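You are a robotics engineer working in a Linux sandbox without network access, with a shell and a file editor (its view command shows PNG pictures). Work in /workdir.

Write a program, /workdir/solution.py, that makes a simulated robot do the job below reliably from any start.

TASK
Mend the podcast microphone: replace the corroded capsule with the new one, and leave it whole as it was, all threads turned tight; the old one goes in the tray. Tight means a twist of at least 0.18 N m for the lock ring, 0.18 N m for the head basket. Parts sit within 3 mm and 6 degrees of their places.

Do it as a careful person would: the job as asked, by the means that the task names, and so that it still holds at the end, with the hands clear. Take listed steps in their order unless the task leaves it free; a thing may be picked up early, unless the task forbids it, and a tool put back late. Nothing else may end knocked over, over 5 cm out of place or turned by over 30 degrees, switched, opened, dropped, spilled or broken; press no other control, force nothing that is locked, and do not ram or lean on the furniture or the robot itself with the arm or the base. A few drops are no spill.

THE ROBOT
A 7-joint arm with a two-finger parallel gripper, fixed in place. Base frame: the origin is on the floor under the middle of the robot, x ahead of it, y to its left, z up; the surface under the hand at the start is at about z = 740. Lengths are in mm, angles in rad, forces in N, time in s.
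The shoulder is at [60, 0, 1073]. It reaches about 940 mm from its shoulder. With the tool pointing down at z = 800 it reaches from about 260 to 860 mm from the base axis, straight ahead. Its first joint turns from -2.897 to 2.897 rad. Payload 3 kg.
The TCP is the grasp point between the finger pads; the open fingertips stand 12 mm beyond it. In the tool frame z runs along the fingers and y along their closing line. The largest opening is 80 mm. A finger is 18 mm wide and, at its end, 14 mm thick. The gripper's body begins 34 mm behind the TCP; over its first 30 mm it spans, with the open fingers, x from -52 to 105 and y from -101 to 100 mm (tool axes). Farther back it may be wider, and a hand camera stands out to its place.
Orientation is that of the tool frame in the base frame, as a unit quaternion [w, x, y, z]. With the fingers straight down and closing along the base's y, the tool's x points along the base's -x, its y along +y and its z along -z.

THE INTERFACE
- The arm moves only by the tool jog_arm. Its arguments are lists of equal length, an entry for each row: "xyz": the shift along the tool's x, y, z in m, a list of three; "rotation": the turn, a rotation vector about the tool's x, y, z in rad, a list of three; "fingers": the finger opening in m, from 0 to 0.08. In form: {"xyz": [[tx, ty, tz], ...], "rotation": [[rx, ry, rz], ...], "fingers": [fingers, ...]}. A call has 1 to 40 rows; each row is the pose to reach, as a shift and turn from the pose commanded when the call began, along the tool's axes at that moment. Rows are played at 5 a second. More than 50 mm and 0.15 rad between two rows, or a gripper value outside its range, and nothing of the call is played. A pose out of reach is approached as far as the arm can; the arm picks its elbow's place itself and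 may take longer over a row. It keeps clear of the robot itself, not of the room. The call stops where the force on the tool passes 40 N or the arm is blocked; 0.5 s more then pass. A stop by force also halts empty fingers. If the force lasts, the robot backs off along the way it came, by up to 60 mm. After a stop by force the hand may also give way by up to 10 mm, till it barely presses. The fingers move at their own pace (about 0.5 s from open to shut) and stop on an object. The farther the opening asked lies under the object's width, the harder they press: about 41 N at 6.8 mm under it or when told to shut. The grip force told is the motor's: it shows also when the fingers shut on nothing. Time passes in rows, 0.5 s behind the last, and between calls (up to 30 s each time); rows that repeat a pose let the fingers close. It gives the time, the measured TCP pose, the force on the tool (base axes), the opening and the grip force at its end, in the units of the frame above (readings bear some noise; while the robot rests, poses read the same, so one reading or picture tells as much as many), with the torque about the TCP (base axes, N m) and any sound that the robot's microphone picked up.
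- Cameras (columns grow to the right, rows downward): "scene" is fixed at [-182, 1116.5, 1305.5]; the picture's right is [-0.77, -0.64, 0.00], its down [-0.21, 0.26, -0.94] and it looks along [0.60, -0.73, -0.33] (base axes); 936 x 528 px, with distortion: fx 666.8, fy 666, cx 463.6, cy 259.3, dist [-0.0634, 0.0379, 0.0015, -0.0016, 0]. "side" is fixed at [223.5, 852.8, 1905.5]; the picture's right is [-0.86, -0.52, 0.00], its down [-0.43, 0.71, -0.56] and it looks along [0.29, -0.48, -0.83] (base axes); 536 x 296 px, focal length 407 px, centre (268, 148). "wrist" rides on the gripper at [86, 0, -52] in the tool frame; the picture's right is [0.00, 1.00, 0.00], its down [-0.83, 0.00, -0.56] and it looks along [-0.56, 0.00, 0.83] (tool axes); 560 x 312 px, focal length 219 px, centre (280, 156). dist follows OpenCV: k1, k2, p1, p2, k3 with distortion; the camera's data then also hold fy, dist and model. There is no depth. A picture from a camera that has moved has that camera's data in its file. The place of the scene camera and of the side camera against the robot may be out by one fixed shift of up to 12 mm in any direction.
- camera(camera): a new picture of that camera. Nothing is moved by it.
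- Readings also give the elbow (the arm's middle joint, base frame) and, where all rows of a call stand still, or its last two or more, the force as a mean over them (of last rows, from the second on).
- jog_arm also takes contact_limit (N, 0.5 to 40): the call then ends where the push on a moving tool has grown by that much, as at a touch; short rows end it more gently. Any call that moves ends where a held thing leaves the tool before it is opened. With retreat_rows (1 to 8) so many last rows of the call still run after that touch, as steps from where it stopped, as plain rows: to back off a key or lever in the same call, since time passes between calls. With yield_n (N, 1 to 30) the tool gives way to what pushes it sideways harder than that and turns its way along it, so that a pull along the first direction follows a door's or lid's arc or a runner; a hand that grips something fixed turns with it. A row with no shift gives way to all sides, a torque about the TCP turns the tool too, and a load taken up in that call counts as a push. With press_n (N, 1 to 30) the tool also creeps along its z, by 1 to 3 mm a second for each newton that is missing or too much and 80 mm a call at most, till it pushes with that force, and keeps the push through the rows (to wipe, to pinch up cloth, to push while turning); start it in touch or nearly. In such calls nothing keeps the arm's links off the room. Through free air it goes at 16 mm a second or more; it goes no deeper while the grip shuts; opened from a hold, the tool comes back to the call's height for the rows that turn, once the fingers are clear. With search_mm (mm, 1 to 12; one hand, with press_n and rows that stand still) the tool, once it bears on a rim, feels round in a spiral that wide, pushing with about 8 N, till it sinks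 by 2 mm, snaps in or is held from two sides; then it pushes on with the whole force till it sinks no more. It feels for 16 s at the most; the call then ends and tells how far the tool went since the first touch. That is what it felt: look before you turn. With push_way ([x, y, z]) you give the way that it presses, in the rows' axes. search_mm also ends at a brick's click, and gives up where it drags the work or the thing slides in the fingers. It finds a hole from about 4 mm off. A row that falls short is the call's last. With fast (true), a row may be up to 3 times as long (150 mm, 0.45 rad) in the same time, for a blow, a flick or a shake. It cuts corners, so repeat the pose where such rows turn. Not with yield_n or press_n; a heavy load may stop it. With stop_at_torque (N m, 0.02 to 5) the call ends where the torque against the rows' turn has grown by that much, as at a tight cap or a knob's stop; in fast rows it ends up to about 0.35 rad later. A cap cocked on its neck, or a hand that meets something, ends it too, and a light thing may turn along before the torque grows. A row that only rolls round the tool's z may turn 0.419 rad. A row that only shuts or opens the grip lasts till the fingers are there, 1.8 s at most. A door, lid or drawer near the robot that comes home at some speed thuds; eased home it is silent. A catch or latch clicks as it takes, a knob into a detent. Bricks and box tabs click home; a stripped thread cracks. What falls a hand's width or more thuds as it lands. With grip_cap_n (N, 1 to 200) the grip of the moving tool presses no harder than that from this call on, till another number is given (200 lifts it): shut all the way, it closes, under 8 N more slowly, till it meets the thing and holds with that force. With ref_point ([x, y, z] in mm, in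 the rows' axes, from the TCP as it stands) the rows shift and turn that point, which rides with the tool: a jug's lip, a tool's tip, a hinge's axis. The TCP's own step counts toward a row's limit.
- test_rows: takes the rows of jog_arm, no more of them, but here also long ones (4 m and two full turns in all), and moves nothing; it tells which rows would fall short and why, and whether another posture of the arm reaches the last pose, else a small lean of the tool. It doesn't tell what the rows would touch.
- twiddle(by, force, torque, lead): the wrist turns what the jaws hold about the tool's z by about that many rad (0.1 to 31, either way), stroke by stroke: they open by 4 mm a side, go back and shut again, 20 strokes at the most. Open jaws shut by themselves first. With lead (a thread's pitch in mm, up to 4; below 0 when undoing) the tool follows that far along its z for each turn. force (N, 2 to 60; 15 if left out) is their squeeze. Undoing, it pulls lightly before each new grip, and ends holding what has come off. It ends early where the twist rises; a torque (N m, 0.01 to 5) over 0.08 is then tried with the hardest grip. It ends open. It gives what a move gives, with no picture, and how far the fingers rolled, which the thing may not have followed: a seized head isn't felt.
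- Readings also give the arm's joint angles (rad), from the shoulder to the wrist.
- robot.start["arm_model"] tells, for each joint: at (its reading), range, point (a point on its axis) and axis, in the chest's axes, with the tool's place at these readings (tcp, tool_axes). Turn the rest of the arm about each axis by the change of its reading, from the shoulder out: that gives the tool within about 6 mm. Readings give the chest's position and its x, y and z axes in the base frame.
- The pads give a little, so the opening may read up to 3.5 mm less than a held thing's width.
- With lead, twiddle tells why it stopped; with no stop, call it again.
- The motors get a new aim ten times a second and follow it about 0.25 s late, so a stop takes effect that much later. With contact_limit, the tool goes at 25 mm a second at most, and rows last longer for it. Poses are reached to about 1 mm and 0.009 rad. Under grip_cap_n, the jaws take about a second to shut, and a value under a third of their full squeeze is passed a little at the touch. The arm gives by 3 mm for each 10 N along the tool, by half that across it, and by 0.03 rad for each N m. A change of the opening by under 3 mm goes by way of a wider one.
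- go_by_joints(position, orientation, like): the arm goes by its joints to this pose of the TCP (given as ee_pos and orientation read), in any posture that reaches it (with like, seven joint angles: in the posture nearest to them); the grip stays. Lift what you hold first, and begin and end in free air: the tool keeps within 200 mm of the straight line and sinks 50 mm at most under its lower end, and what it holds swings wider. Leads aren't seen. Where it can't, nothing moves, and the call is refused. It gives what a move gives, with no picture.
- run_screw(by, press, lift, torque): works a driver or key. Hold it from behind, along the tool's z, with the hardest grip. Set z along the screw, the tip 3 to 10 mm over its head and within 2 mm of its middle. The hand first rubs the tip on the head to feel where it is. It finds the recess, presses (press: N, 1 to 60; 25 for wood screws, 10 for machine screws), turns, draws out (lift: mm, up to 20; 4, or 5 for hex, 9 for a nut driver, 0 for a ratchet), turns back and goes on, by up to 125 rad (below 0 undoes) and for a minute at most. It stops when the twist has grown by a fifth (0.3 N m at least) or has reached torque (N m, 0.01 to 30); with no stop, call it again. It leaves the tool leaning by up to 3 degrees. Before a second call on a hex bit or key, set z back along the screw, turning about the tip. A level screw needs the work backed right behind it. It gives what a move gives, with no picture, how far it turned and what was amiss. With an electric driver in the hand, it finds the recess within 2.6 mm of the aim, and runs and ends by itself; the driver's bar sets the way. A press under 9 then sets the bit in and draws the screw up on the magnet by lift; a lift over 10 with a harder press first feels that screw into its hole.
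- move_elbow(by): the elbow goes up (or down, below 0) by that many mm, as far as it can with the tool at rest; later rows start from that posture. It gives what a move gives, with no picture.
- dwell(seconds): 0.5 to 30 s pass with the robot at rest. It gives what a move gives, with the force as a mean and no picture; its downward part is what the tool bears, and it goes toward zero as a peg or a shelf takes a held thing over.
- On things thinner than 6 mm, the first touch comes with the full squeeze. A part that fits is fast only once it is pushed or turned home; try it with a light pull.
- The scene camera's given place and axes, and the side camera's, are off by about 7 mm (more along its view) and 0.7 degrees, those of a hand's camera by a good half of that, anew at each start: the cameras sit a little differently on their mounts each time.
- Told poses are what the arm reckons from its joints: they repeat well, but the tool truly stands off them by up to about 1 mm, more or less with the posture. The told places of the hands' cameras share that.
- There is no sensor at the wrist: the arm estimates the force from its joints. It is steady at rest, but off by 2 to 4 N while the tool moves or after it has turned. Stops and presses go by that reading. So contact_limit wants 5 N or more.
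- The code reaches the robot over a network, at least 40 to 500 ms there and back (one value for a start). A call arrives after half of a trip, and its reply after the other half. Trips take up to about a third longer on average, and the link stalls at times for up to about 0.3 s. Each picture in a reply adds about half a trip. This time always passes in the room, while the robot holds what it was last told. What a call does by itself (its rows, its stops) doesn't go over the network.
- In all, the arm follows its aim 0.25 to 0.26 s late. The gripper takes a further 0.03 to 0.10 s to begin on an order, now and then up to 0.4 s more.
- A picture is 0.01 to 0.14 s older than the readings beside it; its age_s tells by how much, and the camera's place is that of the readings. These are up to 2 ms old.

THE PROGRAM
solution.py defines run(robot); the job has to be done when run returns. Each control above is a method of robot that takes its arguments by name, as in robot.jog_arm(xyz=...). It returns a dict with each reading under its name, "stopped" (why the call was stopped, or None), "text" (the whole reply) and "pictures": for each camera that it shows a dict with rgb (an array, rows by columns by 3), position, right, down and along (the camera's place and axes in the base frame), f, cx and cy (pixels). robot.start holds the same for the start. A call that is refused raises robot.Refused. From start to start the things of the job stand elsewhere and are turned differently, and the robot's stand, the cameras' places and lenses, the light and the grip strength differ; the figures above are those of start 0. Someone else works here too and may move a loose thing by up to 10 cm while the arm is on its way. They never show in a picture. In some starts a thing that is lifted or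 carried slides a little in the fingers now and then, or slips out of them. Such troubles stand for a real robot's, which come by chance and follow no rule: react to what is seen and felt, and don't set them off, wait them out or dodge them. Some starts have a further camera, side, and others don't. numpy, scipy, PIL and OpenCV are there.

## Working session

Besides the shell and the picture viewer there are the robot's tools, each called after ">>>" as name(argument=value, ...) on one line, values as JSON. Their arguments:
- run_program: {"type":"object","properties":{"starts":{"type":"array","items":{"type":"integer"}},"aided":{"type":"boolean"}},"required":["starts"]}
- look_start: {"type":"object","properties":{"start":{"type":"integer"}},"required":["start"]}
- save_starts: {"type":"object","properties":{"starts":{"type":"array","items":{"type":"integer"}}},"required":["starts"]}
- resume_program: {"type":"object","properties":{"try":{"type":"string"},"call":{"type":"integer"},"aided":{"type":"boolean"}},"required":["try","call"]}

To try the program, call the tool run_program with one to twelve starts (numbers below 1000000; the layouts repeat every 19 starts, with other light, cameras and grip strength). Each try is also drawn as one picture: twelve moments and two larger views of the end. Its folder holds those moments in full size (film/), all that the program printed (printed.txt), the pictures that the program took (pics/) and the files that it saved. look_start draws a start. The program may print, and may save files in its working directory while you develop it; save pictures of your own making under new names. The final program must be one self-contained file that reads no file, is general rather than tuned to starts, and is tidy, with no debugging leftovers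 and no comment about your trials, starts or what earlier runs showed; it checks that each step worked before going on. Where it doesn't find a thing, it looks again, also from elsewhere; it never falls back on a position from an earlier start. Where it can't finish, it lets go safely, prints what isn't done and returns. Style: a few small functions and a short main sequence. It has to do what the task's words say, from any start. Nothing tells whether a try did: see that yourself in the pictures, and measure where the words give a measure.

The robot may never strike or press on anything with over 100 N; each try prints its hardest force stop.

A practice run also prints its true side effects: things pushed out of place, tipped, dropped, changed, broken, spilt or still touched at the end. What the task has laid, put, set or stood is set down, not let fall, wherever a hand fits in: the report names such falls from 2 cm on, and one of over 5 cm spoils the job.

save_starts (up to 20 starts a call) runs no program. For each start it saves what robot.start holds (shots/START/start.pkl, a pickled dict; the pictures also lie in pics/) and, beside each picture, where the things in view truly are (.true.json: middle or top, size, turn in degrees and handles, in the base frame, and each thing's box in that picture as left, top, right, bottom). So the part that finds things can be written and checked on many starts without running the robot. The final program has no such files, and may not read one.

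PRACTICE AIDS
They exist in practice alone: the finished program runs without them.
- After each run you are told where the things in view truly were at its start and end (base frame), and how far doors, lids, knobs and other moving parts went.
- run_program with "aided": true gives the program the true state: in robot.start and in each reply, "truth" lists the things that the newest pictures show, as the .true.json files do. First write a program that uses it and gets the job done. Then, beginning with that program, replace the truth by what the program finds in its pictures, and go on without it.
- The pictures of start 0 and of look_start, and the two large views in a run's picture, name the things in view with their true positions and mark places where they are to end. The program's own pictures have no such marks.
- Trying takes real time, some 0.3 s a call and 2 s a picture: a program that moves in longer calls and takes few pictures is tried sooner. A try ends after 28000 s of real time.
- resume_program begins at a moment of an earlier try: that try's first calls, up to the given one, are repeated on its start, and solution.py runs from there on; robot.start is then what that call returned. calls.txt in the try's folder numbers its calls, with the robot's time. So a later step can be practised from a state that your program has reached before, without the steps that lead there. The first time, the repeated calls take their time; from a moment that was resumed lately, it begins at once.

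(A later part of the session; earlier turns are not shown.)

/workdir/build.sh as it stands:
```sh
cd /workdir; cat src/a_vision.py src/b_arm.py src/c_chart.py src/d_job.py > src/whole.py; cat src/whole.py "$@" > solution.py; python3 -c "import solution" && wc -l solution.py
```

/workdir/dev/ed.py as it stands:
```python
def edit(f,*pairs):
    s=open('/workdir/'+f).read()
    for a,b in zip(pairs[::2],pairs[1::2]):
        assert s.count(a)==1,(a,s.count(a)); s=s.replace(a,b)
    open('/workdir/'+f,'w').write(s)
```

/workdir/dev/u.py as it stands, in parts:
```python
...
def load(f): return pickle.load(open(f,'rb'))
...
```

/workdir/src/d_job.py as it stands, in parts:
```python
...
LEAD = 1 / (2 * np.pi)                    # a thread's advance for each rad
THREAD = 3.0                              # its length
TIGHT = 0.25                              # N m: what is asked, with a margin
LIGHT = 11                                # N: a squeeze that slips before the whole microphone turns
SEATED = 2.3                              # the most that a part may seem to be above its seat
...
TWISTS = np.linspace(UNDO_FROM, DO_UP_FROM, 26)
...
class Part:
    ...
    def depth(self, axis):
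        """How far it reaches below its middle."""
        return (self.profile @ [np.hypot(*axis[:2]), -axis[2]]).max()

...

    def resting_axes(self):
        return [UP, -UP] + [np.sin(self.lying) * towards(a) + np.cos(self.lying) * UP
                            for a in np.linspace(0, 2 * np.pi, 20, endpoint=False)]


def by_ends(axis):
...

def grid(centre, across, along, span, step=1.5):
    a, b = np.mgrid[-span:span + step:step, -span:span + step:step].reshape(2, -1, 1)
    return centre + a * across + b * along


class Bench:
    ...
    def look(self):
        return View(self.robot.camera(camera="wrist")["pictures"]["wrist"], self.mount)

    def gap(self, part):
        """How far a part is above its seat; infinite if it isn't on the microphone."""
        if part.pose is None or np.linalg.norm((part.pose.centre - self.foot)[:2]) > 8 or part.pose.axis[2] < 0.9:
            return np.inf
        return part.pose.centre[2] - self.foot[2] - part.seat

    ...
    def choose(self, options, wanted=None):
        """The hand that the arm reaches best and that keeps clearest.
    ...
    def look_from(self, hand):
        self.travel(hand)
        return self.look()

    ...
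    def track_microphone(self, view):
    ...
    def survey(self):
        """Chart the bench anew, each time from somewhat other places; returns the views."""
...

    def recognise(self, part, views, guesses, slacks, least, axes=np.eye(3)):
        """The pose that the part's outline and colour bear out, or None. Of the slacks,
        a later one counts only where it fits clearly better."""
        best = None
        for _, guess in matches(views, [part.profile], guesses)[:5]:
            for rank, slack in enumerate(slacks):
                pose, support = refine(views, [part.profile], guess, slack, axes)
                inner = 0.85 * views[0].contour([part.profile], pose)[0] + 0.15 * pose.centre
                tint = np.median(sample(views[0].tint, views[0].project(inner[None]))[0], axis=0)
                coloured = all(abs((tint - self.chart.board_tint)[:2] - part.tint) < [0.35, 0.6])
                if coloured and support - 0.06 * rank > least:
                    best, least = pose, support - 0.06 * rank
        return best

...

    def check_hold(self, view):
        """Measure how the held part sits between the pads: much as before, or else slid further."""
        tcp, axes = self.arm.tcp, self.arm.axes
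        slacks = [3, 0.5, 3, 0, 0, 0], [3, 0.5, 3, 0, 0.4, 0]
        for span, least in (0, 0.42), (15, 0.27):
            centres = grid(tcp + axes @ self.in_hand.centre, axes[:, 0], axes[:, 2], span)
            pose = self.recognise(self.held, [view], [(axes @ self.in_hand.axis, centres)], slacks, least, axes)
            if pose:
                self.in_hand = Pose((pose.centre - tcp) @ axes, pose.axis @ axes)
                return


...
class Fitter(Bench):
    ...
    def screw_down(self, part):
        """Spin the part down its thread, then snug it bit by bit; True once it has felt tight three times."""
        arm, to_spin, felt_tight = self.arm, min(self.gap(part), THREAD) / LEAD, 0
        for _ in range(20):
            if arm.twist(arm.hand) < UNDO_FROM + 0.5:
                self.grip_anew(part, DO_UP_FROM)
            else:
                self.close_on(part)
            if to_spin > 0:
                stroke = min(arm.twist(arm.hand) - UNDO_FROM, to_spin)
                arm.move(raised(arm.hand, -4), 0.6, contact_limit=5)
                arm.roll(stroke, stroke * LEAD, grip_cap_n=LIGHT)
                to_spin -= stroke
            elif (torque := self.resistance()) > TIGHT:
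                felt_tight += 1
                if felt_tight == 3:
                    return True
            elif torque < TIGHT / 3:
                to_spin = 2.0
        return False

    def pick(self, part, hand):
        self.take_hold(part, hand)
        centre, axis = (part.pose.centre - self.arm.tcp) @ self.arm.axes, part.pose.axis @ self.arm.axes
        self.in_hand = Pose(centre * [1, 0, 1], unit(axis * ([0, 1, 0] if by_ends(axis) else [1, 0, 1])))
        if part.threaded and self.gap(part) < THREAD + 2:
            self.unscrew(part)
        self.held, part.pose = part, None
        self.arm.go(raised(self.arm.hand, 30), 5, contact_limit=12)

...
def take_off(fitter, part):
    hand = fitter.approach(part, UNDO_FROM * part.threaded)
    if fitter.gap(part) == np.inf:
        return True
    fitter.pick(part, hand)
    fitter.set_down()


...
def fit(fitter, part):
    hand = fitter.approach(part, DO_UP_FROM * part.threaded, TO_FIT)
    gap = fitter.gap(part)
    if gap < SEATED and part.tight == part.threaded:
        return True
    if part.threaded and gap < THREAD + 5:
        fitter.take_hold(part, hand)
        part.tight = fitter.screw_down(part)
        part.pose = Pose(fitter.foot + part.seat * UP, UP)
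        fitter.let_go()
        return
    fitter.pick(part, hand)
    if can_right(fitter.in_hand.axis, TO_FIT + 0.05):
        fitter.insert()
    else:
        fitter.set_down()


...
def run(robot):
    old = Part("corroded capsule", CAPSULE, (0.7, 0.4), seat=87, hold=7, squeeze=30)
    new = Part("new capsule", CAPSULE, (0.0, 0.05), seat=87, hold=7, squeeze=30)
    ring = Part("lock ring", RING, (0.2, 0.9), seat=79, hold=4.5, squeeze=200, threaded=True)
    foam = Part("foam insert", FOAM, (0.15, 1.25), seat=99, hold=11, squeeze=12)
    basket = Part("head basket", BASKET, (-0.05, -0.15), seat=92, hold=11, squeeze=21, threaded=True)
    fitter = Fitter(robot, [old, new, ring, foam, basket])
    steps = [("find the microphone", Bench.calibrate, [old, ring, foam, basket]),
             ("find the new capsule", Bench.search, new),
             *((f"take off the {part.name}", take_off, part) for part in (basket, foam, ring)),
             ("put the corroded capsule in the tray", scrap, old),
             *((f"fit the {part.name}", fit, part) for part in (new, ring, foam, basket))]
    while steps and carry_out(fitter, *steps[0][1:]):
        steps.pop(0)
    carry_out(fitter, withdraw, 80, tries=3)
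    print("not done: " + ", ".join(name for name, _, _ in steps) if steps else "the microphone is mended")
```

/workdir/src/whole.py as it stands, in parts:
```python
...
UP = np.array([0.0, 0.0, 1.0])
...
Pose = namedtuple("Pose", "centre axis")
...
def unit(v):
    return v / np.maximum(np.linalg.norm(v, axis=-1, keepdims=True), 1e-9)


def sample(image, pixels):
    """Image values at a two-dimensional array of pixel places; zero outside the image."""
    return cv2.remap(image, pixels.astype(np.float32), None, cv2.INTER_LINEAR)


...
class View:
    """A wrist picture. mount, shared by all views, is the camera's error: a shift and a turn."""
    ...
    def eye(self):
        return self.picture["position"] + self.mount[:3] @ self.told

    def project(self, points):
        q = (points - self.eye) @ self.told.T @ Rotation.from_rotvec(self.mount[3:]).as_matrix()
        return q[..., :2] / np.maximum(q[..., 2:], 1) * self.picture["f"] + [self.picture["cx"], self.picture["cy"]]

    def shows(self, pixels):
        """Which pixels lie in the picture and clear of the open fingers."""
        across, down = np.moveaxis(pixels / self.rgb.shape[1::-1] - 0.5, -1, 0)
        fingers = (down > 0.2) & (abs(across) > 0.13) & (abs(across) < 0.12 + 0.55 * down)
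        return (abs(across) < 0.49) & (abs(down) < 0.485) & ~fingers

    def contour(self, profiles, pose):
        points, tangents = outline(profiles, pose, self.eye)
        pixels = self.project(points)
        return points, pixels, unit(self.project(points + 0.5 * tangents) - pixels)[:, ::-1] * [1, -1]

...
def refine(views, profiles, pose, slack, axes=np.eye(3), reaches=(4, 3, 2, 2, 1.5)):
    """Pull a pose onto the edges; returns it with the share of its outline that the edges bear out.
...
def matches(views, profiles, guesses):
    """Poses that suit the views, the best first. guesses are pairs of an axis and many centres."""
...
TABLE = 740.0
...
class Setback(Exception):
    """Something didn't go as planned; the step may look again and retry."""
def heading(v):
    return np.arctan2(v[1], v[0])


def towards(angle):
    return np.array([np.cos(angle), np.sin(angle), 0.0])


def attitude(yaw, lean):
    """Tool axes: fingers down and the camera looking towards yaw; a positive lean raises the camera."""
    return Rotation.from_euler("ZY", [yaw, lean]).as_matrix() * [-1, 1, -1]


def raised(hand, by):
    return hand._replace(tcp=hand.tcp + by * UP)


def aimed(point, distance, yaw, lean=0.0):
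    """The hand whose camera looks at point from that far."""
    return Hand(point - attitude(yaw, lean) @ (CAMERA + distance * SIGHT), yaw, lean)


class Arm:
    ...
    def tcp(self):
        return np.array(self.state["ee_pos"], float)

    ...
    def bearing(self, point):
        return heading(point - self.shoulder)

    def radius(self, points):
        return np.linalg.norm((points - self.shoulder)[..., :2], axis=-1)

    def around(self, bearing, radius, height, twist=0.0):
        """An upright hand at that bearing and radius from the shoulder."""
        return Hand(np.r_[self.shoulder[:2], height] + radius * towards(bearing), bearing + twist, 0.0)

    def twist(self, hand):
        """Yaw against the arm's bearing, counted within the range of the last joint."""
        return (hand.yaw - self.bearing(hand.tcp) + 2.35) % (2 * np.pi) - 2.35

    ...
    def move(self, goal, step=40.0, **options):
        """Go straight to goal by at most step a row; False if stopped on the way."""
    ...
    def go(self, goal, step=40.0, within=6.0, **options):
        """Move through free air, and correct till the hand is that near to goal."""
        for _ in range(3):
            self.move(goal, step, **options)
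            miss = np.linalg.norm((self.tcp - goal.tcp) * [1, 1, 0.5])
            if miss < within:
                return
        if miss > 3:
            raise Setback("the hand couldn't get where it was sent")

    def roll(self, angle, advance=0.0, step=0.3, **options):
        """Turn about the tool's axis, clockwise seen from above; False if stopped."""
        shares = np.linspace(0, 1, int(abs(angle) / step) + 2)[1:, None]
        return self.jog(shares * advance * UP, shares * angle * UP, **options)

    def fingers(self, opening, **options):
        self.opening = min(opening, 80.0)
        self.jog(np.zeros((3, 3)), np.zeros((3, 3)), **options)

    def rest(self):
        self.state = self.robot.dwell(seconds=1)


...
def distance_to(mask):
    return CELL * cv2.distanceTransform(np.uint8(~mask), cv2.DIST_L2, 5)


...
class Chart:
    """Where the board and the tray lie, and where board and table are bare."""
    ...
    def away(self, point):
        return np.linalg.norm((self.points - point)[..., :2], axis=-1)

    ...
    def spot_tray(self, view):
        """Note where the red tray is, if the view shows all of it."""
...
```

View /workdir/pics/m.png

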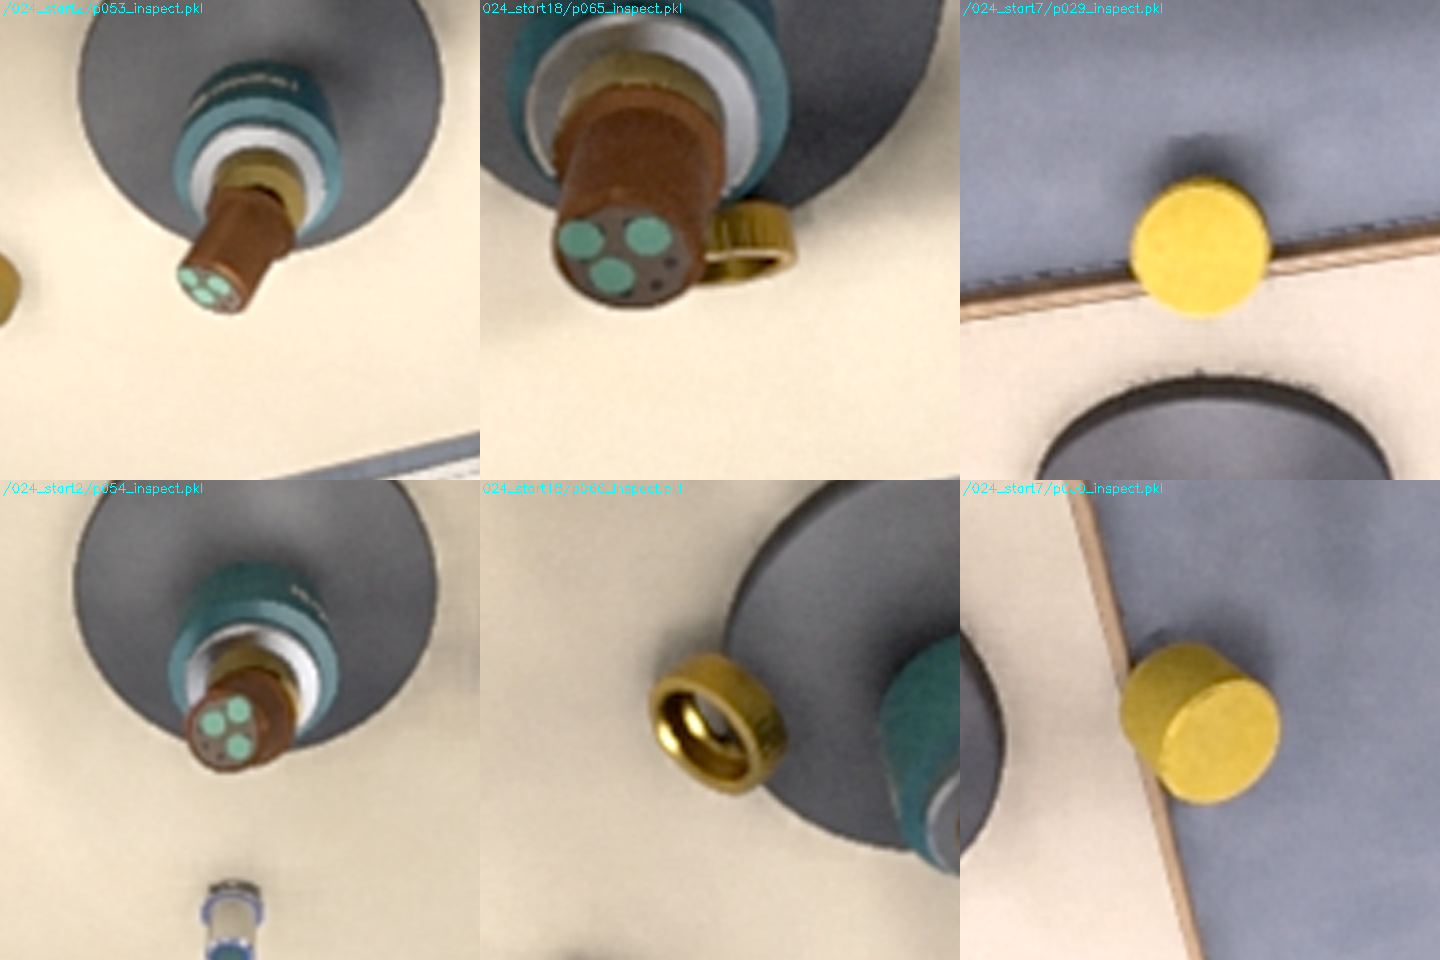

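```bash
cd /workdir/dev; python3 - <<'E' && cd .. && sh build.sh dev/hooks.py dev/drops.py
from ed import edit
s=open('../src/d_job.py').read()
old=s[s.index('    def recognise('):s.index('    def check_hold(')]
edit('src/d_job.py',old,'''    def has_colour(self, part, view, pose):
        inner = 0.85 * view.contour([part.profile], pose)[0] + 0.15 * pose.centre
        tint = np.median(sample(view.tint, view.project(inner[None]))[0], axis=0) - self.chart.board_tint
        return view.shows(view.project(pose.centre)) and all(abs(tint[:2] - part.tint) < [0.35, 0.6])

    def recognise(self, part, views, guesses, slacks, least, axes=np.eye(3)):
        """The pose that the part's outline and colour bear out, or None. Of the slacks,
        a later one counts only where it fits clearly better."""
        best = None
        for _, guess in matches(views, [part.profile], guesses)[:12]:
            for rank, slack in enumerate(slacks):
                pose, support = refine(views, [part.profile], guess, slack, axes)
                if support - 0.06 * rank > least and self.has_colour(part, views[0], pose):
                    best, least = pose, support - 0.06 * rank
        return best

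    def on_the_axis(self, part):
        return [(UP, self.foot + (part.seat + np.arange(0, 45.0))[:, None] * UP)]

    def at_rest(self, part, cells):
        """Guesses for all the ways in which a part may stand or lie in some cells of the chart."""
        chart = self.chart
        for other in self.parts:
            if other.pose and other is not part:
                cells = cells & (chart.away(other.pose.centre) > other.radius + 6)
        floor = chart.floor + np.interp(chart.away(self.foot), (20, 64, 65), (21, 11, 0)) + 4 * chart.tray
        spots = np.c_[chart.points[cells][:, :2], floor[cells]]
        return [(axis, spots + part.depth(axis) * UP) for axis in tilted(0, part.lying, np.pi) if len(spots)]

    def inspect(self, part, point):
        """Look for a part near a point, closely and from two sides that the microphone doesn't hide."""
        distance = np.linalg.norm((point - self.foot)[:2])
        way = heading(self.foot - point) if 30 < distance < 150 else self.arm.bearing(point)
        stands = list(product(self.arm.bearing(point) + TWISTS, (0, -0.15, -0.3, -0.45), (200, 250, 330)))
        views = [self.look_from(self.choose(
            (height / 200 - lean - 4 * np.cos(yaw - way - side), aimed(point, height / np.cos(0.6 - lean), yaw, lean))
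            for yaw, lean, height in stands)) for side in (-0.8, 0.8)]
        askew = [(axis, point + np.mgrid[-15:16:2.5, -15:16:2.5, -10:16:2.5].reshape(3, -1).T)
                 for axis in tilted(*np.arange(1, 9) * np.pi / 9)]
        guesses = self.at_rest(part, self.chart.away(point) < 30) + self.on_the_axis(part) * (distance < 30).item()
        slacks = [3, 3, 0, 0, 0, 0.3], [3, 3, 5, 0.2, 0.2, 0.3]
        part.pose = (self.recognise(part, views, guesses, slacks, 0.5)
                     or self.recognise(part, views, guesses + askew, slacks, 0.38))

    def search(self, part):
        """Look for a part all over the bench, then closely at the likeliest places."""
        views, visited = self.survey(), []
        chart = self.chart
        cells = (~chart.bare & ((chart.beyond == 0) | (distance_to(chart.bare) < 35))
                 & (chart.beyond < 250) & (self.arm.radius(chart.points) < 930))
        cells[::2, ::2] = cells[1::2, 1::2] = False
        for _, guess in matches(views, [part.profile], self.at_rest(part, cells) + self.on_the_axis(part)):
            fresh = len(visited) < 5 and all(np.linalg.norm(guess.centre - point) > 25 for point in visited)
            if fresh and any(self.has_colour(part, view, guess) for view in views):
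                visited.append(guess.centre)
                self.inspect(part, guess.centre)
                if part.pose:
                    return True
        raise Setback(f"the {part.name} is nowhere to be seen")

    def confirm(self, part):
        """Measure a part from close above; False if it isn't there."""
        view = self.look()
        self.chart.spot_tray(view)
        if self.gap(part) < np.inf:
            self.track_microphone(view)
        if self.gap(part) < np.inf and part.pose.axis[2] > 0.985:
            guesses, slacks = self.on_the_axis(part), ([0.1, 0.1, 3, 0, 0, 0], [2, 2, 3, 0.1, 0.1, 0])
        else:
            guesses = [(part.pose.axis, grid(part.pose.centre, towards(0), towards(np.pi / 2), 18))]
            slacks = ([3, 3, 0, 0, 0, 0.2],)
        pose = self.recognise(part, [view], guesses, slacks, 0.33)
        part.pose = pose or part.pose
        return pose is not None

''','''
    def resting_axes(self):
        return [UP, -UP] + [np.sin(self.lying) * towards(a) + np.cos(self.lying) * UP
                            for a in np.linspace(0, 2 * np.pi, 20, endpoint=False)]
''','','''def grid(''','''def tilted(*tilts):
    """Axes all round at these tilts."""
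    return [np.sin(tilt) * towards(angle) + np.cos(tilt) * UP for tilt in tilts
            for angle in np.linspace(0, 2 * np.pi, 1 + int(19.5 * np.sin(tilt)), endpoint=False)]


def grid(''',
'''0.6, contact_limit=5)
                arm.roll(stroke, stroke * LEAD, grip_cap_n=LIGHT)''','''0.6, contact_limit=5, grip_cap_n=LIGHT)
                arm.roll(stroke, stroke * LEAD)''',
"elif torque < TIGHT / 3:","elif torque < TIGHT / 3 and not felt_tight:","to_spin = 2.0","to_spin = 1.5",
"gap < THREAD + 5","gap < THREAD + SEATED","self.gap(part) < THREAD + 2:","self.gap(part) < THREAD + SEATED:",
'''    if fitter.gap(part) == np.inf:
        return True''','''    if np.linalg.norm((part.pose.centre - fitter.foot)[:2]) > 45:
        return True''')
edit('src/b_arm.py','''        if miss > 3:
            raise Setback("the hand couldn't get where it was sent")
''','''        if miss > 3:
            if not self.state["stopped"]:
                self.straighten()
            raise Setback("the hand couldn't get where it was sent")

    def straighten(self):
        """Rise into free air, and bring the joints back to a posture like the first."""
        self.move(raised(self.hand, max(0, TABLE + 250 - self.tcp[2])), 15)
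        if self.tcp[2] > TABLE + 180:
            home = self.around(self.bearing(self.tcp), 450, TABLE + 360)
            self.move(home._replace(yaw=home.yaw + self.twist(self.hand)), 15)
            orientation = np.roll(Rotation.from_matrix(attitude(home.yaw, 0)).as_quat(), 1)
            self.state = self.robot.go_by_joints(position=home.tcp.tolist(), orientation=orientation.tolist(),
                                                 like=self.robot.start["joint angles"])
''')
E
cat > dev/t12.py <<'E'
from u import *
from whole import *
import whole,re
def parts():
    s=open('/workdir/src/d_job.py').read(); return {p.name:p for p in [eval(x) for x in re.findall(r'= (Part\(".*\))\n',s)]}
class R: start=load('../shots/0/start.pkl')
if __name__=='__main__':
  orf=refine; Q=[]; whole.refine=lambda *a:(Q.append(orf(*a)),Q[-1])[1]
  for d in sys.argv[1:]:
    L=open(f'../runs/{d}/log.txt').read(); nf=nt=0
    for n,pt,k in re.findall(r' inspect (\w+ \w+) \[([^\]]*)\][\s\S]*?REC inspect p(\d+)',L):
        k=int(k); pt=np.array(pt.split(),float); rs=[load(f'../runs/{d}/p{i:03d}_inspect.pkl') for i in (k-1,k)]; r=rs[1]
        P=parts(); b=Fitter(R,list(P.values())); b.mount=r['mount']; b.foot=r['foot']; t=r['T'][n]
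        vs=[View(x['pictures']['wrist'],b.mount) for x in rs]
        if np.linalg.norm(vs[0].project(pt)-[280,156])>30: continue
        true=np.linalg.norm(pt-t['centre'])<30; nf+=not true; nt+=true
        if (not true and nf>9) or (true and nt>5): continue
        for m,p in r['poses'].items(): P[m].pose=p and Pose(*p)
        sv=[f for f in sorted(glob.glob(f'../runs/{d}/p*_survey.pkl')) if int(f.split('/p')[-1][:3])<k][-7:]
        b.chart=Chart([View(load(f)['pictures']['wrist'],b.mount) for f in sv],b.foot)
        it=iter(vs); b.look_from=lambda h:next(it); del Q[:]; t0=time.time(); b.inspect(P[n],pt); p=P[n].pose
        print(d[4:],k,n,'TRUE' if true else 'false',p and ((p.centre-t['centre']).round(1),round(np.degrees(np.arccos(np.clip(p.axis[2],-1,1)))),t['tilt']),'%.2f %.2f'%(max(q[1] for q in Q[:24]),max([0]+[q[1] for q in Q[24:]])),'%.0fs'%(time.time()-t0))
E
cd dev; python3 t12.py 024_start2 024_start18 024_start10 > /tmp/o1 2>&1 & cd /workdir/dev; python3 t12.py 024_start7 024_start3 024_start0 022_start8 022_start16 > /tmp/o2 2>&1; wait; cat /tmp/o1 /tmp/o2 | sed 's/array//'
```

```text
1035 solution.py
start2 17 new capsule TRUE (([-0.5, -0.2,  0.3]), 0, 0) 0.66 0.00 1s
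start2 27 head basket false None 0.29 0.33 6s
start2 29 head basket TRUE (([-0. , -0.7,  0.8]), 91, 91) 0.56 0.00 1s
start2 40 foam insert TRUE (([ 0.1, -0.7,  0.9]), 87, 88) 0.70 0.00 1s
start2 54 corroded capsule TRUE (([-1.1, -0.4,  2.8]), 21, 27) 0.36 0.48 5s
start2 56 corroded capsule false None 0.28 0.29 4s
start2 58 corroded capsule false None 0.27 0.29 4s
start2 60 corroded capsule false None 0.28 0.34 4s
start2 62 corroded capsule false None 0.30 0.42 4s
start2 71 corroded capsule TRUE (([-0. , -0.3,  1. ]), 29, 27) 0.36 0.53 4s
start2 73 corroded capsule false None 0.29 0.29 5s
start2 75 corroded capsule false None 0.34 0.32 5s
start2 77 corroded capsule false None 0.29 0.33 4s
start2 79 corroded capsule false None 0.24 0.33 4s
start18 17 new capsule TRUE (([ 1.5, -0.3,  1. ]), 0, 0) 0.66 0.00 1s
start18 27 head basket TRUE (([ 1.3, -0.4,  1.8]), 91, 91) 0.49 0.50 7s
start18 38 foam insert TRUE (([1.3, 0.4, 1.7]), 88, 90) 0.69 0.00 1s
start18 49 lock ring false None 0.40 0.51 4s
start18 51 lock ring false None 0.30 0.38 4s
start18 53 lock ring false None 0.54 0.54 4s
start18 55 lock ring false None 0.32 0.44 4s
start18 57 lock ring false None 0.32 0.55 4s
start18 66 lock ring TRUE (([1.5, 0.2, 1. ]), 141, 141) 0.36 0.58 3s
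start18 68 lock ring false None 0.36 0.52 3s
start18 70 lock ring false None 0.26 0.40 3s
start18 72 lock ring false None 0.31 0.43 3s
start18 74 lock ring false (([-37.9, 455. , -16. ]), 120, 141) 0.41 0.42 3s
start18 134 lock ring TRUE (([1.3, 0.1, 1.3]), 141, 141) 0.36 0.62 3s
start10 17 new capsule TRUE (([-1.2,  0.8,  0.7]), 0, 0) 0.61 0.00 1s
start10 27 head basket TRUE (([-0.8,  0.6,  1.4]), 91, 91) 0.59 0.00 1s
start10 38 foam insert TRUE (([-0.4,  0.9,  0. ]), 180, 180) 0.84 0.00 1s
start10 49 lock ring false None 0.40 0.53 3s
start10 51 lock ring TRUE (([-0.8,  1.1,  0.9]), 92, 92) 0.63 0.00 1s
start7 17 new capsule TRUE (([0.3, 0.5, 0.4]), 0, 0) 0.69 0.00 1s
start7 30 foam insert TRUE (([ 0.7, -0.6,  1.7]), 31, 28) 0.39 0.62 4s
start7 32 foam insert false None 0.26 0.40 4s
start7 34 foam insert false None 0.37 0.47 4s
start7 36 foam insert false None 0.32 0.46 4s
start7 38 foam insert false None 0.33 0.41 4s
start7 47 foam insert TRUE (([0.5, 0.4, 1. ]), 28, 28) 0.40 0.66 4s
start7 49 foam insert false (([ 58.5, 505.4,  -7. ]), 122, 28) 0.42 0.51 4s
start7 51 foam insert false None 0.25 0.38 4s
start7 53 foam insert false None 0.38 0.38 4s
start7 55 foam insert false None 0.37 0.44 4s
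start7 64 foam insert TRUE (([0.5, 0.5, 1. ]), 28, 28) 0.41 0.67 4s
start7 66 foam insert false None 0.16 0.37 4s
start7 81 foam insert TRUE (([0.5, 0.5, 0.5]), 28, 28) 0.41 0.68 4s
start3 17 new capsule TRUE (([-1. ,  1.7,  0.3]), 0, 0) 0.71 0.00 1s
start3 27 head basket TRUE (([-1.3,  1.2,  1.3]), 0, 0) 0.61 0.00 1s
start3 40 foam insert TRUE (([-1.1,  0.7, -0.7]), 179, 180) 0.88 0.00 1s
start3 51 lock ring TRUE (([-1.1,  1.6,  0.3]), 180, 180) 0.73 0.00 1s
start3 62 corroded capsule TRUE (([-1.2,  1.5,  0.4]), 97, 97) 0.74 0.00 1s
start0 17 new capsule TRUE (([-1. ,  0.3,  1. ]), 0, 0) 0.65 0.00 1s
start0 27 head basket TRUE (([-1.6,  0.6,  0.3]), 92, 91) 0.58 0.00 1s
start0 38 foam insert TRUE (([-1.9, -1.1,  1. ]), 90, 90) 0.70 0.00 1s
start0 49 lock ring TRUE (([-0. , -1.2,  0. ]), 180, 180) 0.73 0.00 1s
start0 60 corroded capsule TRUE (([-2. , -0.1,  1.1]), 97, 97) 0.65 0.00 1s
start8 17 new capsule TRUE (([-0.4,  0.4,  0.1]), 97, 97) 0.62 0.00 1s
start16 17 new capsule TRUE (([-0.7, -0. ,  0.1]), 97, 97) 0.60 0.00 1s
```

```bash
cd /workdir/dev; python3 - <<'E' && cd .. && sh build.sh dev/hooks.py dev/drops.py
from ed import edit
s=open('../src/d_job.py').read()
old=s[s.index('    def has_colour('):s.index('    def recognise(')]
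edit('src/d_job.py',old,'''    def has_colour(self, part, view, pose):
        """Whether the view shows the part's colour at that pose, and another round it."""
        spokes = view.contour([part.profile], pose)[0] - pose.centre
        halo = 1.3 * part.bulk * unit(np.cross(spokes, pose.centre - view.eye))
        inner, outer = np.median(sample(view.tint, view.project(pose.centre + [0.85 * spokes, halo])), axis=1)
        return (view.shows(view.project(pose.centre))
                and all(abs((inner - self.chart.board_tint)[:2] - part.tint) < [0.35, 0.6])
                and np.linalg.norm((inner - outer) * [1, 1, 0.3]) > 0.25 * np.linalg.norm(part.tint))

''','(0.0, 0.05)','(0.0, 0.0)')
E
cat > dev/t13.py <<'E'
from t12 import *
for d in sys.argv[1:]:
    L=open(f'../runs/{d}/log.txt').read(); cnt={}
    for n,k in re.findall(r' search (\w+ \w+)\n[^\n]*survey\n[^\n]* inspect [\s\S]*?REC inspect p(\d+)',L):
        k=int(k); cnt[n]=cnt.get(n,0)+1
        if cnt[n]>3: continue
        sv=[load(f) for f in sorted(glob.glob(f'../runs/{d}/p*_survey.pkl')) if k-9<int(f.split('/p')[-1][:3])<k]; r=sv[-1]
        P=parts(); b=Fitter(R,list(P.values())); b.mount=r['mount']; b.foot=r['foot']; t=np.array(r['T'][n]['centre'])
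        for m,p in r['poses'].items(): P[m].pose=p and Pose(*p)
        vs=[View(x['pictures']['wrist'],b.mount) for x in sv]; b.chart=Chart(vs,b.foot); b.survey=lambda:vs; V=[]
        b.inspect=lambda p,x:V.append(int(np.linalg.norm(x-t))); t0=time.time()
        try: b.search(P[n])
        except Setback: pass
        print(d[4:],n,V,'%.0fs'%(time.time()-t0),flush=True)
E
cd dev; (python3 t12.py 024_start18 | grep -v "false None"; python3 t13.py 024_start2 024_start18 024_start10) > /tmp/o1 2>&1 & cd /workdir/dev; (python3 t12.py 024_start7 | grep -v "false None";  python3 t13.py 024_start7 024_start3 024_start0 022_start8 022_start16) > /tmp/o2 2>&1; wait; cat /tmp/o1 /tmp/o2 | sed 's/array//'
```

```text
1039 solution.py
start18 17 new capsule TRUE (([ 1.5, -0.3,  1. ]), 0, 0) 0.66 0.00 1s
start18 27 head basket TRUE (([ 1.3, -0.4,  1.8]), 91, 91) 0.49 0.50 6s
start18 38 foam insert TRUE (([1.3, 0.4, 1.7]), 88, 90) 0.69 0.00 1s
start18 66 lock ring TRUE (([1.5, 0.2, 1. ]), 141, 141) 0.36 0.58 3s
start18 134 lock ring TRUE (([1.3, 0.1, 1.3]), 141, 141) 0.36 0.62 4s
start2 new capsule [1, 382, 151, 397, 558] 8s
start2 head basket [253, 10, 563, 243, 207] 12s
start2 foam insert [2, 133, 97, 158, 95] 9s
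start2 corroded capsule [6, 334, 53, 257, 256] 9s
start2 corroded capsule [6, 257, 334, 351, 256] 10s
start2 corroded capsule [6, 354, 341, 269, 332] 11s
start18 new capsule [3, 75, 817, 456, 637] 9s
start18 head basket [2, 399, 526, 222, 588] 13s
start18 foam insert [0, 483, 219, 190, 649] 17s
start18 lock ring [9, 495, 69, 456, 534] 8s
start18 lock ring [9, 18, 548, 494, 450] 9s
start18 lock ring [9, 548, 494, 459, 447] 9s
start10 new capsule [2, 229, 272, 176, 73] 10s
start10 head basket [2, 211, 63, 416, 33] 13s
start10 foam insert [1, 253, 507, 252, 614] 13s
start10 lock ring [3, 460, 260, 232, 259] 8s
start7 17 new capsule TRUE (([0.3, 0.5, 0.4]), 0, 0) 0.69 0.00 1s
start7 30 foam insert TRUE (([ 0.7, -0.6,  1.7]), 31, 28) 0.39 0.62 4s
start7 47 foam insert TRUE (([0.5, 0.4, 1. ]), 28, 28) 0.40 0.66 4s
start7 64 foam insert TRUE (([0.5, 0.5, 1. ]), 28, 28) 0.41 0.67 4s
start7 81 foam insert TRUE (([0.5, 0.5, 0.5]), 28, 28) 0.41 0.68 4s
start7 new capsule [0, 480, 363, 183, 87] 10s
start7 foam insert [7, 438, 188, 159, 171] 10s
start7 foam insert [7, 181, 174, 190, 442] 12s
start7 foam insert [7, 190, 438, 160, 177] 10s
start3 new capsule [3, 66, 64, 384, 488] 9s
start3 head basket [1, 278, 74, 293, 377] 12s
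start3 foam insert [2, 118, 63, 133, 145] 10s
start3 lock ring [2, 129, 145, 128, 61] 8s
start3 corroded capsule [1, 435, 457, 354, 370] 9s
start0 new capsule [2, 461, 338, 260, 247] 9s
start0 head basket [4, 496, 193, 210, 585] 12s
start0 foam insert [4, 395, 145, 121, 102] 11s
start0 lock ring [1, 560, 615, 675, 273] 8s
start0 corroded capsule [1, 241, 159, 152, 228] 11s
start8 new capsule [2, 720, 431, 130, 322] 9s
start16 new capsule [2, 154, 123, 98, 377] 9s
```

```bash
cd /workdir; cat > dev/t14.py <<'E'
from t12 import *
import collections
S=collections.defaultdict(list)
for d in sorted(sum((glob.glob(f'../runs/{a}_*') for a in sys.argv[1:]),[])):
    L=open(f'{d}/log.txt').read(); P=parts()
    sv=[load(f) for f in sorted(glob.glob(f'{d}/p*_survey.pkl'))[:7]]
    c=Chart([View(x['pictures']['wrist'],sv[0]['mount']) for x in sv],sv[0]['foot'])
    for who,k,n,ce,ax,sup in re.findall(r'REC (\w+) p(\d+) (\w+ \w+) P\(\[(.*?)\] \[(.*?)\]\) sup ([\d.]+)',L):
        r=load(glob.glob(f'{d}/p{int(k):03d}_*')[0]); v=View(r['pictures']['wrist'],r['mount']); part=P[n]
        pose=Pose(np.array(ce.split(),float),unit(np.array(ax.split(),float)))
        spokes = v.contour([part.profile], pose)[0] - pose.centre
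        halo = 1.3 * part.bulk * unit(np.cross(spokes, pose.centre - v.eye))
        inner, outer = np.median(sample(v.tint, v.project(pose.centre + [0.85 * spokes, halo])), axis=1)
        S[n,who].append([*(inner-c.board_tint)[:2],np.linalg.norm((inner-outer)*[1,1,.3]),float(sup)])
for k in sorted(S): a=np.array(S[k]); print(k,len(a),P[k[0]].tint,'need %.2f'%(.25*np.linalg.norm(P[k[0]].tint)),a.min(0),np.median(a,0),a.max(0))
E
cd dev; python3 t14.py 016 022 023 024; grep -h "REC" ../runs/02[234]*/log.txt | grep -v inspect | grep None | cut -c1-170 | head; cat > e1.py <<'E'

def run(robot):
    robot.start.setdefault('arm_model',{'point':[[60,0,0]]}); print(robot.start['joint angles'])
    a=Arm(robot); a.opening=80 if a.width>70 else 0; robot.start['joint angles']=[0.913, -0.34, 0.016, 2.302, 0.005, 1.182, 0.925]
    a.straighten(); print(a.hand,a.state['joint angles'],a.state['stopped'],a.width)
    a.go(raised(a.hand,-50)); print(a.hand,a.state['joint angles'],a.width)
E
cd ..; sh build.sh dev/e1.py; grep " 656.4 s" runs/024_start3/calls.txt
```

```text
('corroded capsule', 'check_hold') 56 (0.7, 0.4) need 0.20 [0.51 0.15 0.79 0.37] [0.65 0.31 0.94 0.49] [0.83 0.53 1.07 0.63]
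('corroded capsule', 'confirm') 61 (0.7, 0.4) need 0.20 [0.45 0.06 0.44 0.44] [0.53 0.46 0.83 0.57] [0.93 0.57 0.93 0.68]
('corroded capsule', 'inspect') 3 (0.7, 0.4) need 0.20 [0.38 0.43 0.67 0.63] [0.42 0.43 0.71 0.63] [0.46 0.5  0.78 0.71]
('foam insert', 'check_hold') 54 (0.15, 1.25) need 0.31 [0.11 0.99 1.2  0.56] [0.16 1.33 1.36 0.67] [0.22 1.45 1.46 0.76]
('foam insert', 'confirm') 103 (0.15, 1.25) need 0.31 [0.11 1.11 1.1  0.53] [0.14 1.24 1.25 0.69] [0.21 1.39 1.55 0.87]
('foam insert', 'inspect') 8 (0.15, 1.25) need 0.31 [0.09 0.73 0.99 0.69] [0.13 1.03 1.05 0.72] [0.16 1.19 1.25 0.88]
('head basket', 'check_hold') 49 (-0.05, -0.15) need 0.04 [-0.09 -0.18  0.06  0.39] [-0.04 -0.14  0.16  0.5 ] [-0.   -0.1   0.23  0.61]
('head basket', 'confirm') 128 (-0.05, -0.15) need 0.04 [-0.08 -0.23  0.06  0.39] [-0.07 -0.18  0.23  0.52] [-0.03 -0.11  0.38  0.6 ]
('head basket', 'inspect') 6 (-0.05, -0.15) need 0.04 [-0.09 -0.19  0.08  0.48] [-0.06 -0.15  0.23  0.57] [-0.06 -0.14  0.28  0.64]
('lock ring', 'check_hold') 47 (0.2, 0.9) need 0.23 [-0.01  0.39  0.42  0.33] [0.2  0.88 0.98 0.69] [0.28 1.06 1.17 0.8 ]
('lock ring', 'confirm') 128 (0.2, 0.9) need 0.23 [0.05 0.56 0.74 0.48] [0.22 0.86 1.05 0.62] [0.28 1.29 1.33 0.87]
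('lock ring', 'inspect') 7 (0.2, 0.9) need 0.23 [0.13 0.46 0.16 0.42] [0.17 0.78 0.81 0.73] [0.19 0.82 0.96 0.82]
('new capsule', 'check_hold') 52 (0.0, 0.0) need 0.00 [-0.19 -0.25  0.06  0.4 ] [-0.01 -0.07  0.22  0.58] [0.02 0.01 0.42 0.67]
('new capsule', 'confirm') 67 (0.0, 0.0) need 0.00 [-0.09 -0.2   0.03  0.37] [-0.01 -0.02  0.22  0.67] [0.02 0.03 0.49 0.81]
('new capsule', 'inspect') 28 (0.0, 0.0) need 0.00 [-0.05 -0.19  0.08  0.52] [-0.01 -0.05  0.15  0.65] [-0.   -0.02  0.26  0.73]
       REC check_hold p32 new capsule None sup None [0.34 0.35] true ([635.0, 299.0, 792.0], 97)
       REC check_hold p25 lock ring None sup None [0.19 0.22] true ([490.0, 149.0, 787.0], 1)
       REC confirm p34 lock ring None sup None [0.06] true ([554.0, 118.0, 760.0], 0)
       REC check_hold p20 head basket None sup None [0.41 0.41] true ([778.0, 129.0, 810.0], 0)
       REC confirm p39 foam insert None sup None [0.14] true ([635.0, 508.0, 768.0], 0)
       REC confirm p34 lock ring None sup None [0.09] true ([481.0, 118.0, 760.0], 0)
       REC check_hold p29 corroded capsule None sup None [0.41 0.41] true ([529.0, -30.0, 800.0], 0)
       REC confirm p39 foam insert None sup None [0.11] true ([608.0, 57.0, 768.0], 0)
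       REC check_hold p19 head basket None sup None [0.41 0.38] true ([630.0, 130.0, 812.0], 0)
       REC check_hold p28 corroded capsule None sup None [0.29 0.32] true ([530.0, 29.0, 832.0], 0)
959 solution.py
327 656.4 s jog_arm
```

>>> resume_program(try="024_start2", call=340, aided=true)

```text
start 2: the program ran to its end; ended at 694 s after 4 calls; force stops 0; side effects: none; picture: runs/025_start2/film.png
truly, at the start (base frame, mm): new capsule middle [736.0, 451.0, 772.0], turned 52.0 degrees; head basket middle [680.0, 310.0, 846.0], turned -90.0 degrees; tray top [680.0, 20.0, 758.0], turned -90.0 degrees; podcast microphone middle [680.0, 310.0, 793.0], turned -90.0 degrees
truly, at the end (base frame, mm): new capsule middle [736.0, 451.0, 772.0], turned 52.0 degrees; foam insert middle [588.0, 362.0, 772.0], turned -119.0 degrees; lock ring middle [721.0, 170.0, 760.0], turned 130.0 degrees; head basket middle [492.0, 459.0, 765.0], turned 28.0 degrees; corroded capsule middle [681.0, 305.0, 846.0], turned -93.0 degrees; tray top [680.0, 20.0, 758.0], turned -90.0 degrees; podcast microphone middle [680.0, 310.0, 793.0], turned -90.0 degrees
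[-0.773, -1.653, 1.03, 2.454, 1.189, 1.97, -0.983]
Hand(tcp=array([ 359.8,  335.8, 1099.8]), yaw=np.float64(0.840509234640666), lean=np.float64(-0.001825939540605981)) [1.656, -0.436, -0.733, 2.327, -0.312, 1.166, 0.257] None 80.0
Hand(tcp=array([ 359.2,  335.7, 1049.7]), yaw=np.float64(0.8405113137189595), lean=np.float64(-0.0026419119539385152)) [1.646, -0.375, -0.764, 2.416, -0.3, 1.023, 0.236] 80.0
```

>>> resume_program(try="024_start3", call=327, aided=true)

```text
start 3: the program crashed; ended at 664 s after 3 calls; force stops 0; side effects: dm capsule is still touched; picture: runs/026_start3/film.png
truly, at the start (base frame, mm): new capsule middle [682.0, 613.0, 772.0], turned 151.0 degrees; head basket middle [630.0, 360.0, 846.0], turned -90.0 degrees; tray top [630.0, 70.0, 758.0], turned -90.0 degrees; podcast microphone middle [630.0, 360.0, 793.0], turned -90.0 degrees; beige kit board middle [680.0, 360.0, 753.0], turned -90.0 degrees; red scrap tray middle [630.0, 70.0, 765.0], turned -90.0 degrees
truly, at the end (base frame, mm): new capsule middle [443.0, 228.0, 1090.0], turned 146.0 degrees; foam insert middle [563.0, 411.0, 768.0], turned -168.0 degrees; head basket middle [730.0, 180.0, 786.0], turned 50.0 degrees; corroded capsule middle [630.0, 70.0, 771.0], turned -173.0 degrees; tray top [630.0, 70.0, 758.0], turned -90.0 degrees; podcast microphone middle [630.0, 360.0, 793.0], turned -90.0 degrees; red scrap tray middle [630.0, 70.0, 765.0], turned -90.0 degrees; beige kit board middle [680.0, 360.0, 753.0], turned -90.0 degrees
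[-2.253, -0.606, 2.85, 1.951, 0.689, 0.103, -3.641]
Traceback (most recent call last):
  File "solution.py", line 958, in run
    a.straighten(); print(a.hand,a.state['joint angles'],a.state['stopped'],a.width)
    ~~~~~~~~~~~~^^
  File "solution.py", line 282, in straighten
    self.state = self.robot.go_by_joints(position=home.tcp.tolist(), orientation=orientation.tolist(),
                 ~~~~~~~~~~~~~~~~~~~~~~~^^^^^^^^^^^^^^^^^^^^^^^^^^^^^^^^^^^^^^^^^^^^^^^^^^^^^^^^^^^^^^
Refused: it found no way there; nothing moved
```

```bash
cd /workdir/dev; python3 - <<'E' && cd .. && sh build.sh dev/hooks.py dev/drops.py
from ed import edit
edit('src/d_job.py','(0.7, 0.4)','(0.65, 0.35)','[0.35, 0.6]','[0.38, 0.6]')
E
grep -A12 "REC check_hold p25 lock ring None" runs/02[234]*/log.txt | cut -c1-190 | head -16;  grep -B3 -A14 "REC check_hold p28 corroded capsule None" runs/02[234]*/log.txt | cut -c1-190 | grep -v -E "choose|-> H"
```

```text
1039 solution.py
runs/022_start18/log.txt:       REC check_hold p25 lock ring None sup None [0.19 0.22] true ([490.0, 149.0, 787.0], 1)
runs/022_start18/log.txt-       REC check_hold p25 lock ring P([491.4 149.1 788.9] [-0.  0.  1.]) sup 0.71 [0.71 0.72] true ([490.0, 149.0, 787.0], 1)
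runs/022_start18/log.txt-       in hand P([-0.3  0.3  4.1] [-0.  0. -1.])
runs/022_start18/log.txt- 314.4 lower [491.2 149.7 761.3] 6 0.00
runs/022_start18/log.txt- 321.1    move 12 H([491.1 148.9 766.6] tw-0.11 l-0.00) F [-0.5, -0.5, -0.7] Tz 0.0 w 36.7 43.1 row 7: the force on the tool changed by  
runs/022_start18/log.txt-       -> 1.25 ([490.0, 150.0, 760.0], 0)
runs/022_start18/log.txt- 321.1 let_go
runs/022_start18/log.txt- 324.6 approach lock ring -1.70
runs/022_start18/log.txt- 324.6 choose . lock ring
runs/022_start18/log.txt-       -> H([491.2 149.7 768.8] tw-0.10 l0.00) 
runs/022_start18/log.txt- 328.0 confirm lock ring
runs/022_start18/log.txt-       REC confirm p26 lock ring P([491.6 149.3 761.3] [0. 0. 1.]) sup 0.68 [0.68] true ([490.0, 150.0, 760.0], 0)
runs/022_start18/log.txt- 328.0 approach corroded capsule
runs/023_start18/log.txt- 347.1 check_hold .
runs/023_start18/log.txt:       REC check_hold p28 corroded capsule None sup None [0.29 0.32] true ([530.0, 29.0, 832.0], 0)
runs/023_start18/log.txt-       REC check_hold p28 corroded capsule P([530.1  27.9 833.7] [-0.   -0.01  1.  ]) sup 0.49 [0.49 0.49] true ([530.0, 29.0, 832.0], 0)
runs/023_start18/log.txt-       in hand P([ 0.6  0.2 12.7] [-0.  0. -1.])
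runs/023_start18/log.txt- 347.1 offer [531.2  19.6 776.8] 25 -0.00
runs/023_start18/log.txt- 352.5 check_hold .
runs/023_start18/log.txt-       REC check_hold p29 corroded capsule P([530.9  20.2 801.8] [ 0. -0.  1.]) sup 0.50 [0.5 0.5] true ([531.0, 21.0, 800.0], 0)
runs/023_start18/log.txt-       in hand P([ 0.8  0.2 12.9] [-0.  0. -1.])
runs/023_start18/log.txt- 352.5 lower [531.2  19.6 776.8] 6 -0.00
runs/023_start18/log.txt- 358.1    move 12 H([531.7  19.9 790.1] tw0.11 l-0.01) F [0.7, -0.6, 1.4] Tz 0.13 w 20.9 24.6 row 8: the force on the tool changed by  
runs/023_start18/log.txt-       -> 0.32 ([531.0, 21.0, 776.0], 0)
runs/023_start18/log.txt- 358.1 let_go
runs/023_start18/log.txt- 361.5 approach corroded capsule
```

```bash
cd /workdir/dev; python3 - <<'E' && cd .. && sh build.sh dev/e1.py
from ed import edit
edit('src/b_arm.py','450, TABLE + 360','555, TABLE + 360')
E
```

```text
959 solution.py
```

>>> resume_program(try="024_start3", call=327, aided=true)

```text
start 3: the program ran to its end; ended at 669 s after 4 calls; force stops 0; side effects: dm capsule is still touched; picture: runs/027_start3/film.png
truly, at the start (base frame, mm): new capsule middle [682.0, 613.0, 772.0], turned 151.0 degrees; head basket middle [630.0, 360.0, 846.0], turned -90.0 degrees; tray top [630.0, 70.0, 758.0], turned -90.0 degrees; podcast microphone middle [630.0, 360.0, 793.0], turned -90.0 degrees; beige kit board middle [680.0, 360.0, 753.0], turned -90.0 degrees; red scrap tray middle [630.0, 70.0, 765.0], turned -90.0 degrees
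truly, at the end (base frame, mm): new capsule middle [541.0, 286.0, 1040.0], turned -32.0 degrees; foam insert middle [563.0, 411.0, 768.0], turned -168.0 degrees; lock ring middle [701.0, 282.0, 760.0], turned 89.0 degrees; head basket middle [730.0, 180.0, 786.0], turned 50.0 degrees; corroded capsule middle [630.0, 70.0, 771.0], turned -173.0 degrees; tray top [630.0, 70.0, 758.0], turned -90.0 degrees; podcast microphone middle [630.0, 360.0, 793.0], turned -90.0 degrees; beige kit board middle [680.0, 360.0, 753.0], turned -90.0 degrees; red scrap tray middle [630.0, 70.0, 765.0], turned -90.0 degrees
[-2.253, -0.606, 2.85, 1.951, 0.689, 0.103, -3.641]
Hand(tcp=array([ 536.5,  284.6, 1099.8]), yaw=np.float64(0.5428555396374004), lean=np.float64(-0.0038551074094707437)) [-1.524, -0.002, 2.063, 1.993, 0.0, 1.145, -0.005] None 21.1
Hand(tcp=array([ 536.3,  285.1, 1050.1]), yaw=np.float64(0.5447825722278004), lean=np.float64(-0.0038530366699038986)) [-1.517, -0.089, 2.037, 2.073, 0.093, 1.026, -0.072] 21.1
```

>>> resume_program(try="024_start2", call=340, aided=true)

```text
start 2: the program ran to its end; ended at 693 s after 4 calls; force stops 0; side effects: none; picture: runs/028_start2/film.png
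truly, at the start (base frame, mm): new capsule middle [736.0, 451.0, 772.0], turned 52.0 degrees; head basket middle [680.0, 310.0, 846.0], turned -90.0 degrees; tray top [680.0, 20.0, 758.0], turned -90.0 degrees; podcast microphone middle [680.0, 310.0, 793.0], turned -90.0 degrees
truly, at the end (base frame, mm): new capsule middle [736.0, 451.0, 772.0], turned 52.0 degrees; foam insert middle [588.0, 362.0, 772.0], turned -119.0 degrees; lock ring middle [721.0, 170.0, 760.0], turned 130.0 degrees; head basket middle [492.0, 459.0, 765.0], turned 28.0 degrees; corroded capsule middle [681.0, 305.0, 846.0], turned -93.0 degrees; tray top [680.0, 20.0, 758.0], turned -90.0 degrees; podcast microphone middle [680.0, 310.0, 793.0], turned -90.0 degrees; beige kit board middle [730.0, 310.0, 753.0], turned -90.0 degrees
[-0.773, -1.653, 1.03, 2.454, 1.189, 1.97, -0.983]
Hand(tcp=array([ 429.5,  414.2, 1099.9]), yaw=np.float64(0.837870144209), lean=np.float64(0.0008131508910602255)) [0.77, 0.002, 0.073, 1.991, -0.003, 1.148, 0.007] None 80.0
Hand(tcp=array([ 429.3,  414.3, 1050. ]), yaw=np.float64(0.837870144209), lean=np.float64(0.0008131508910602255)) [0.764, 0.042, 0.079, 2.073, -0.005, 1.026, 0.009] 80.0
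```

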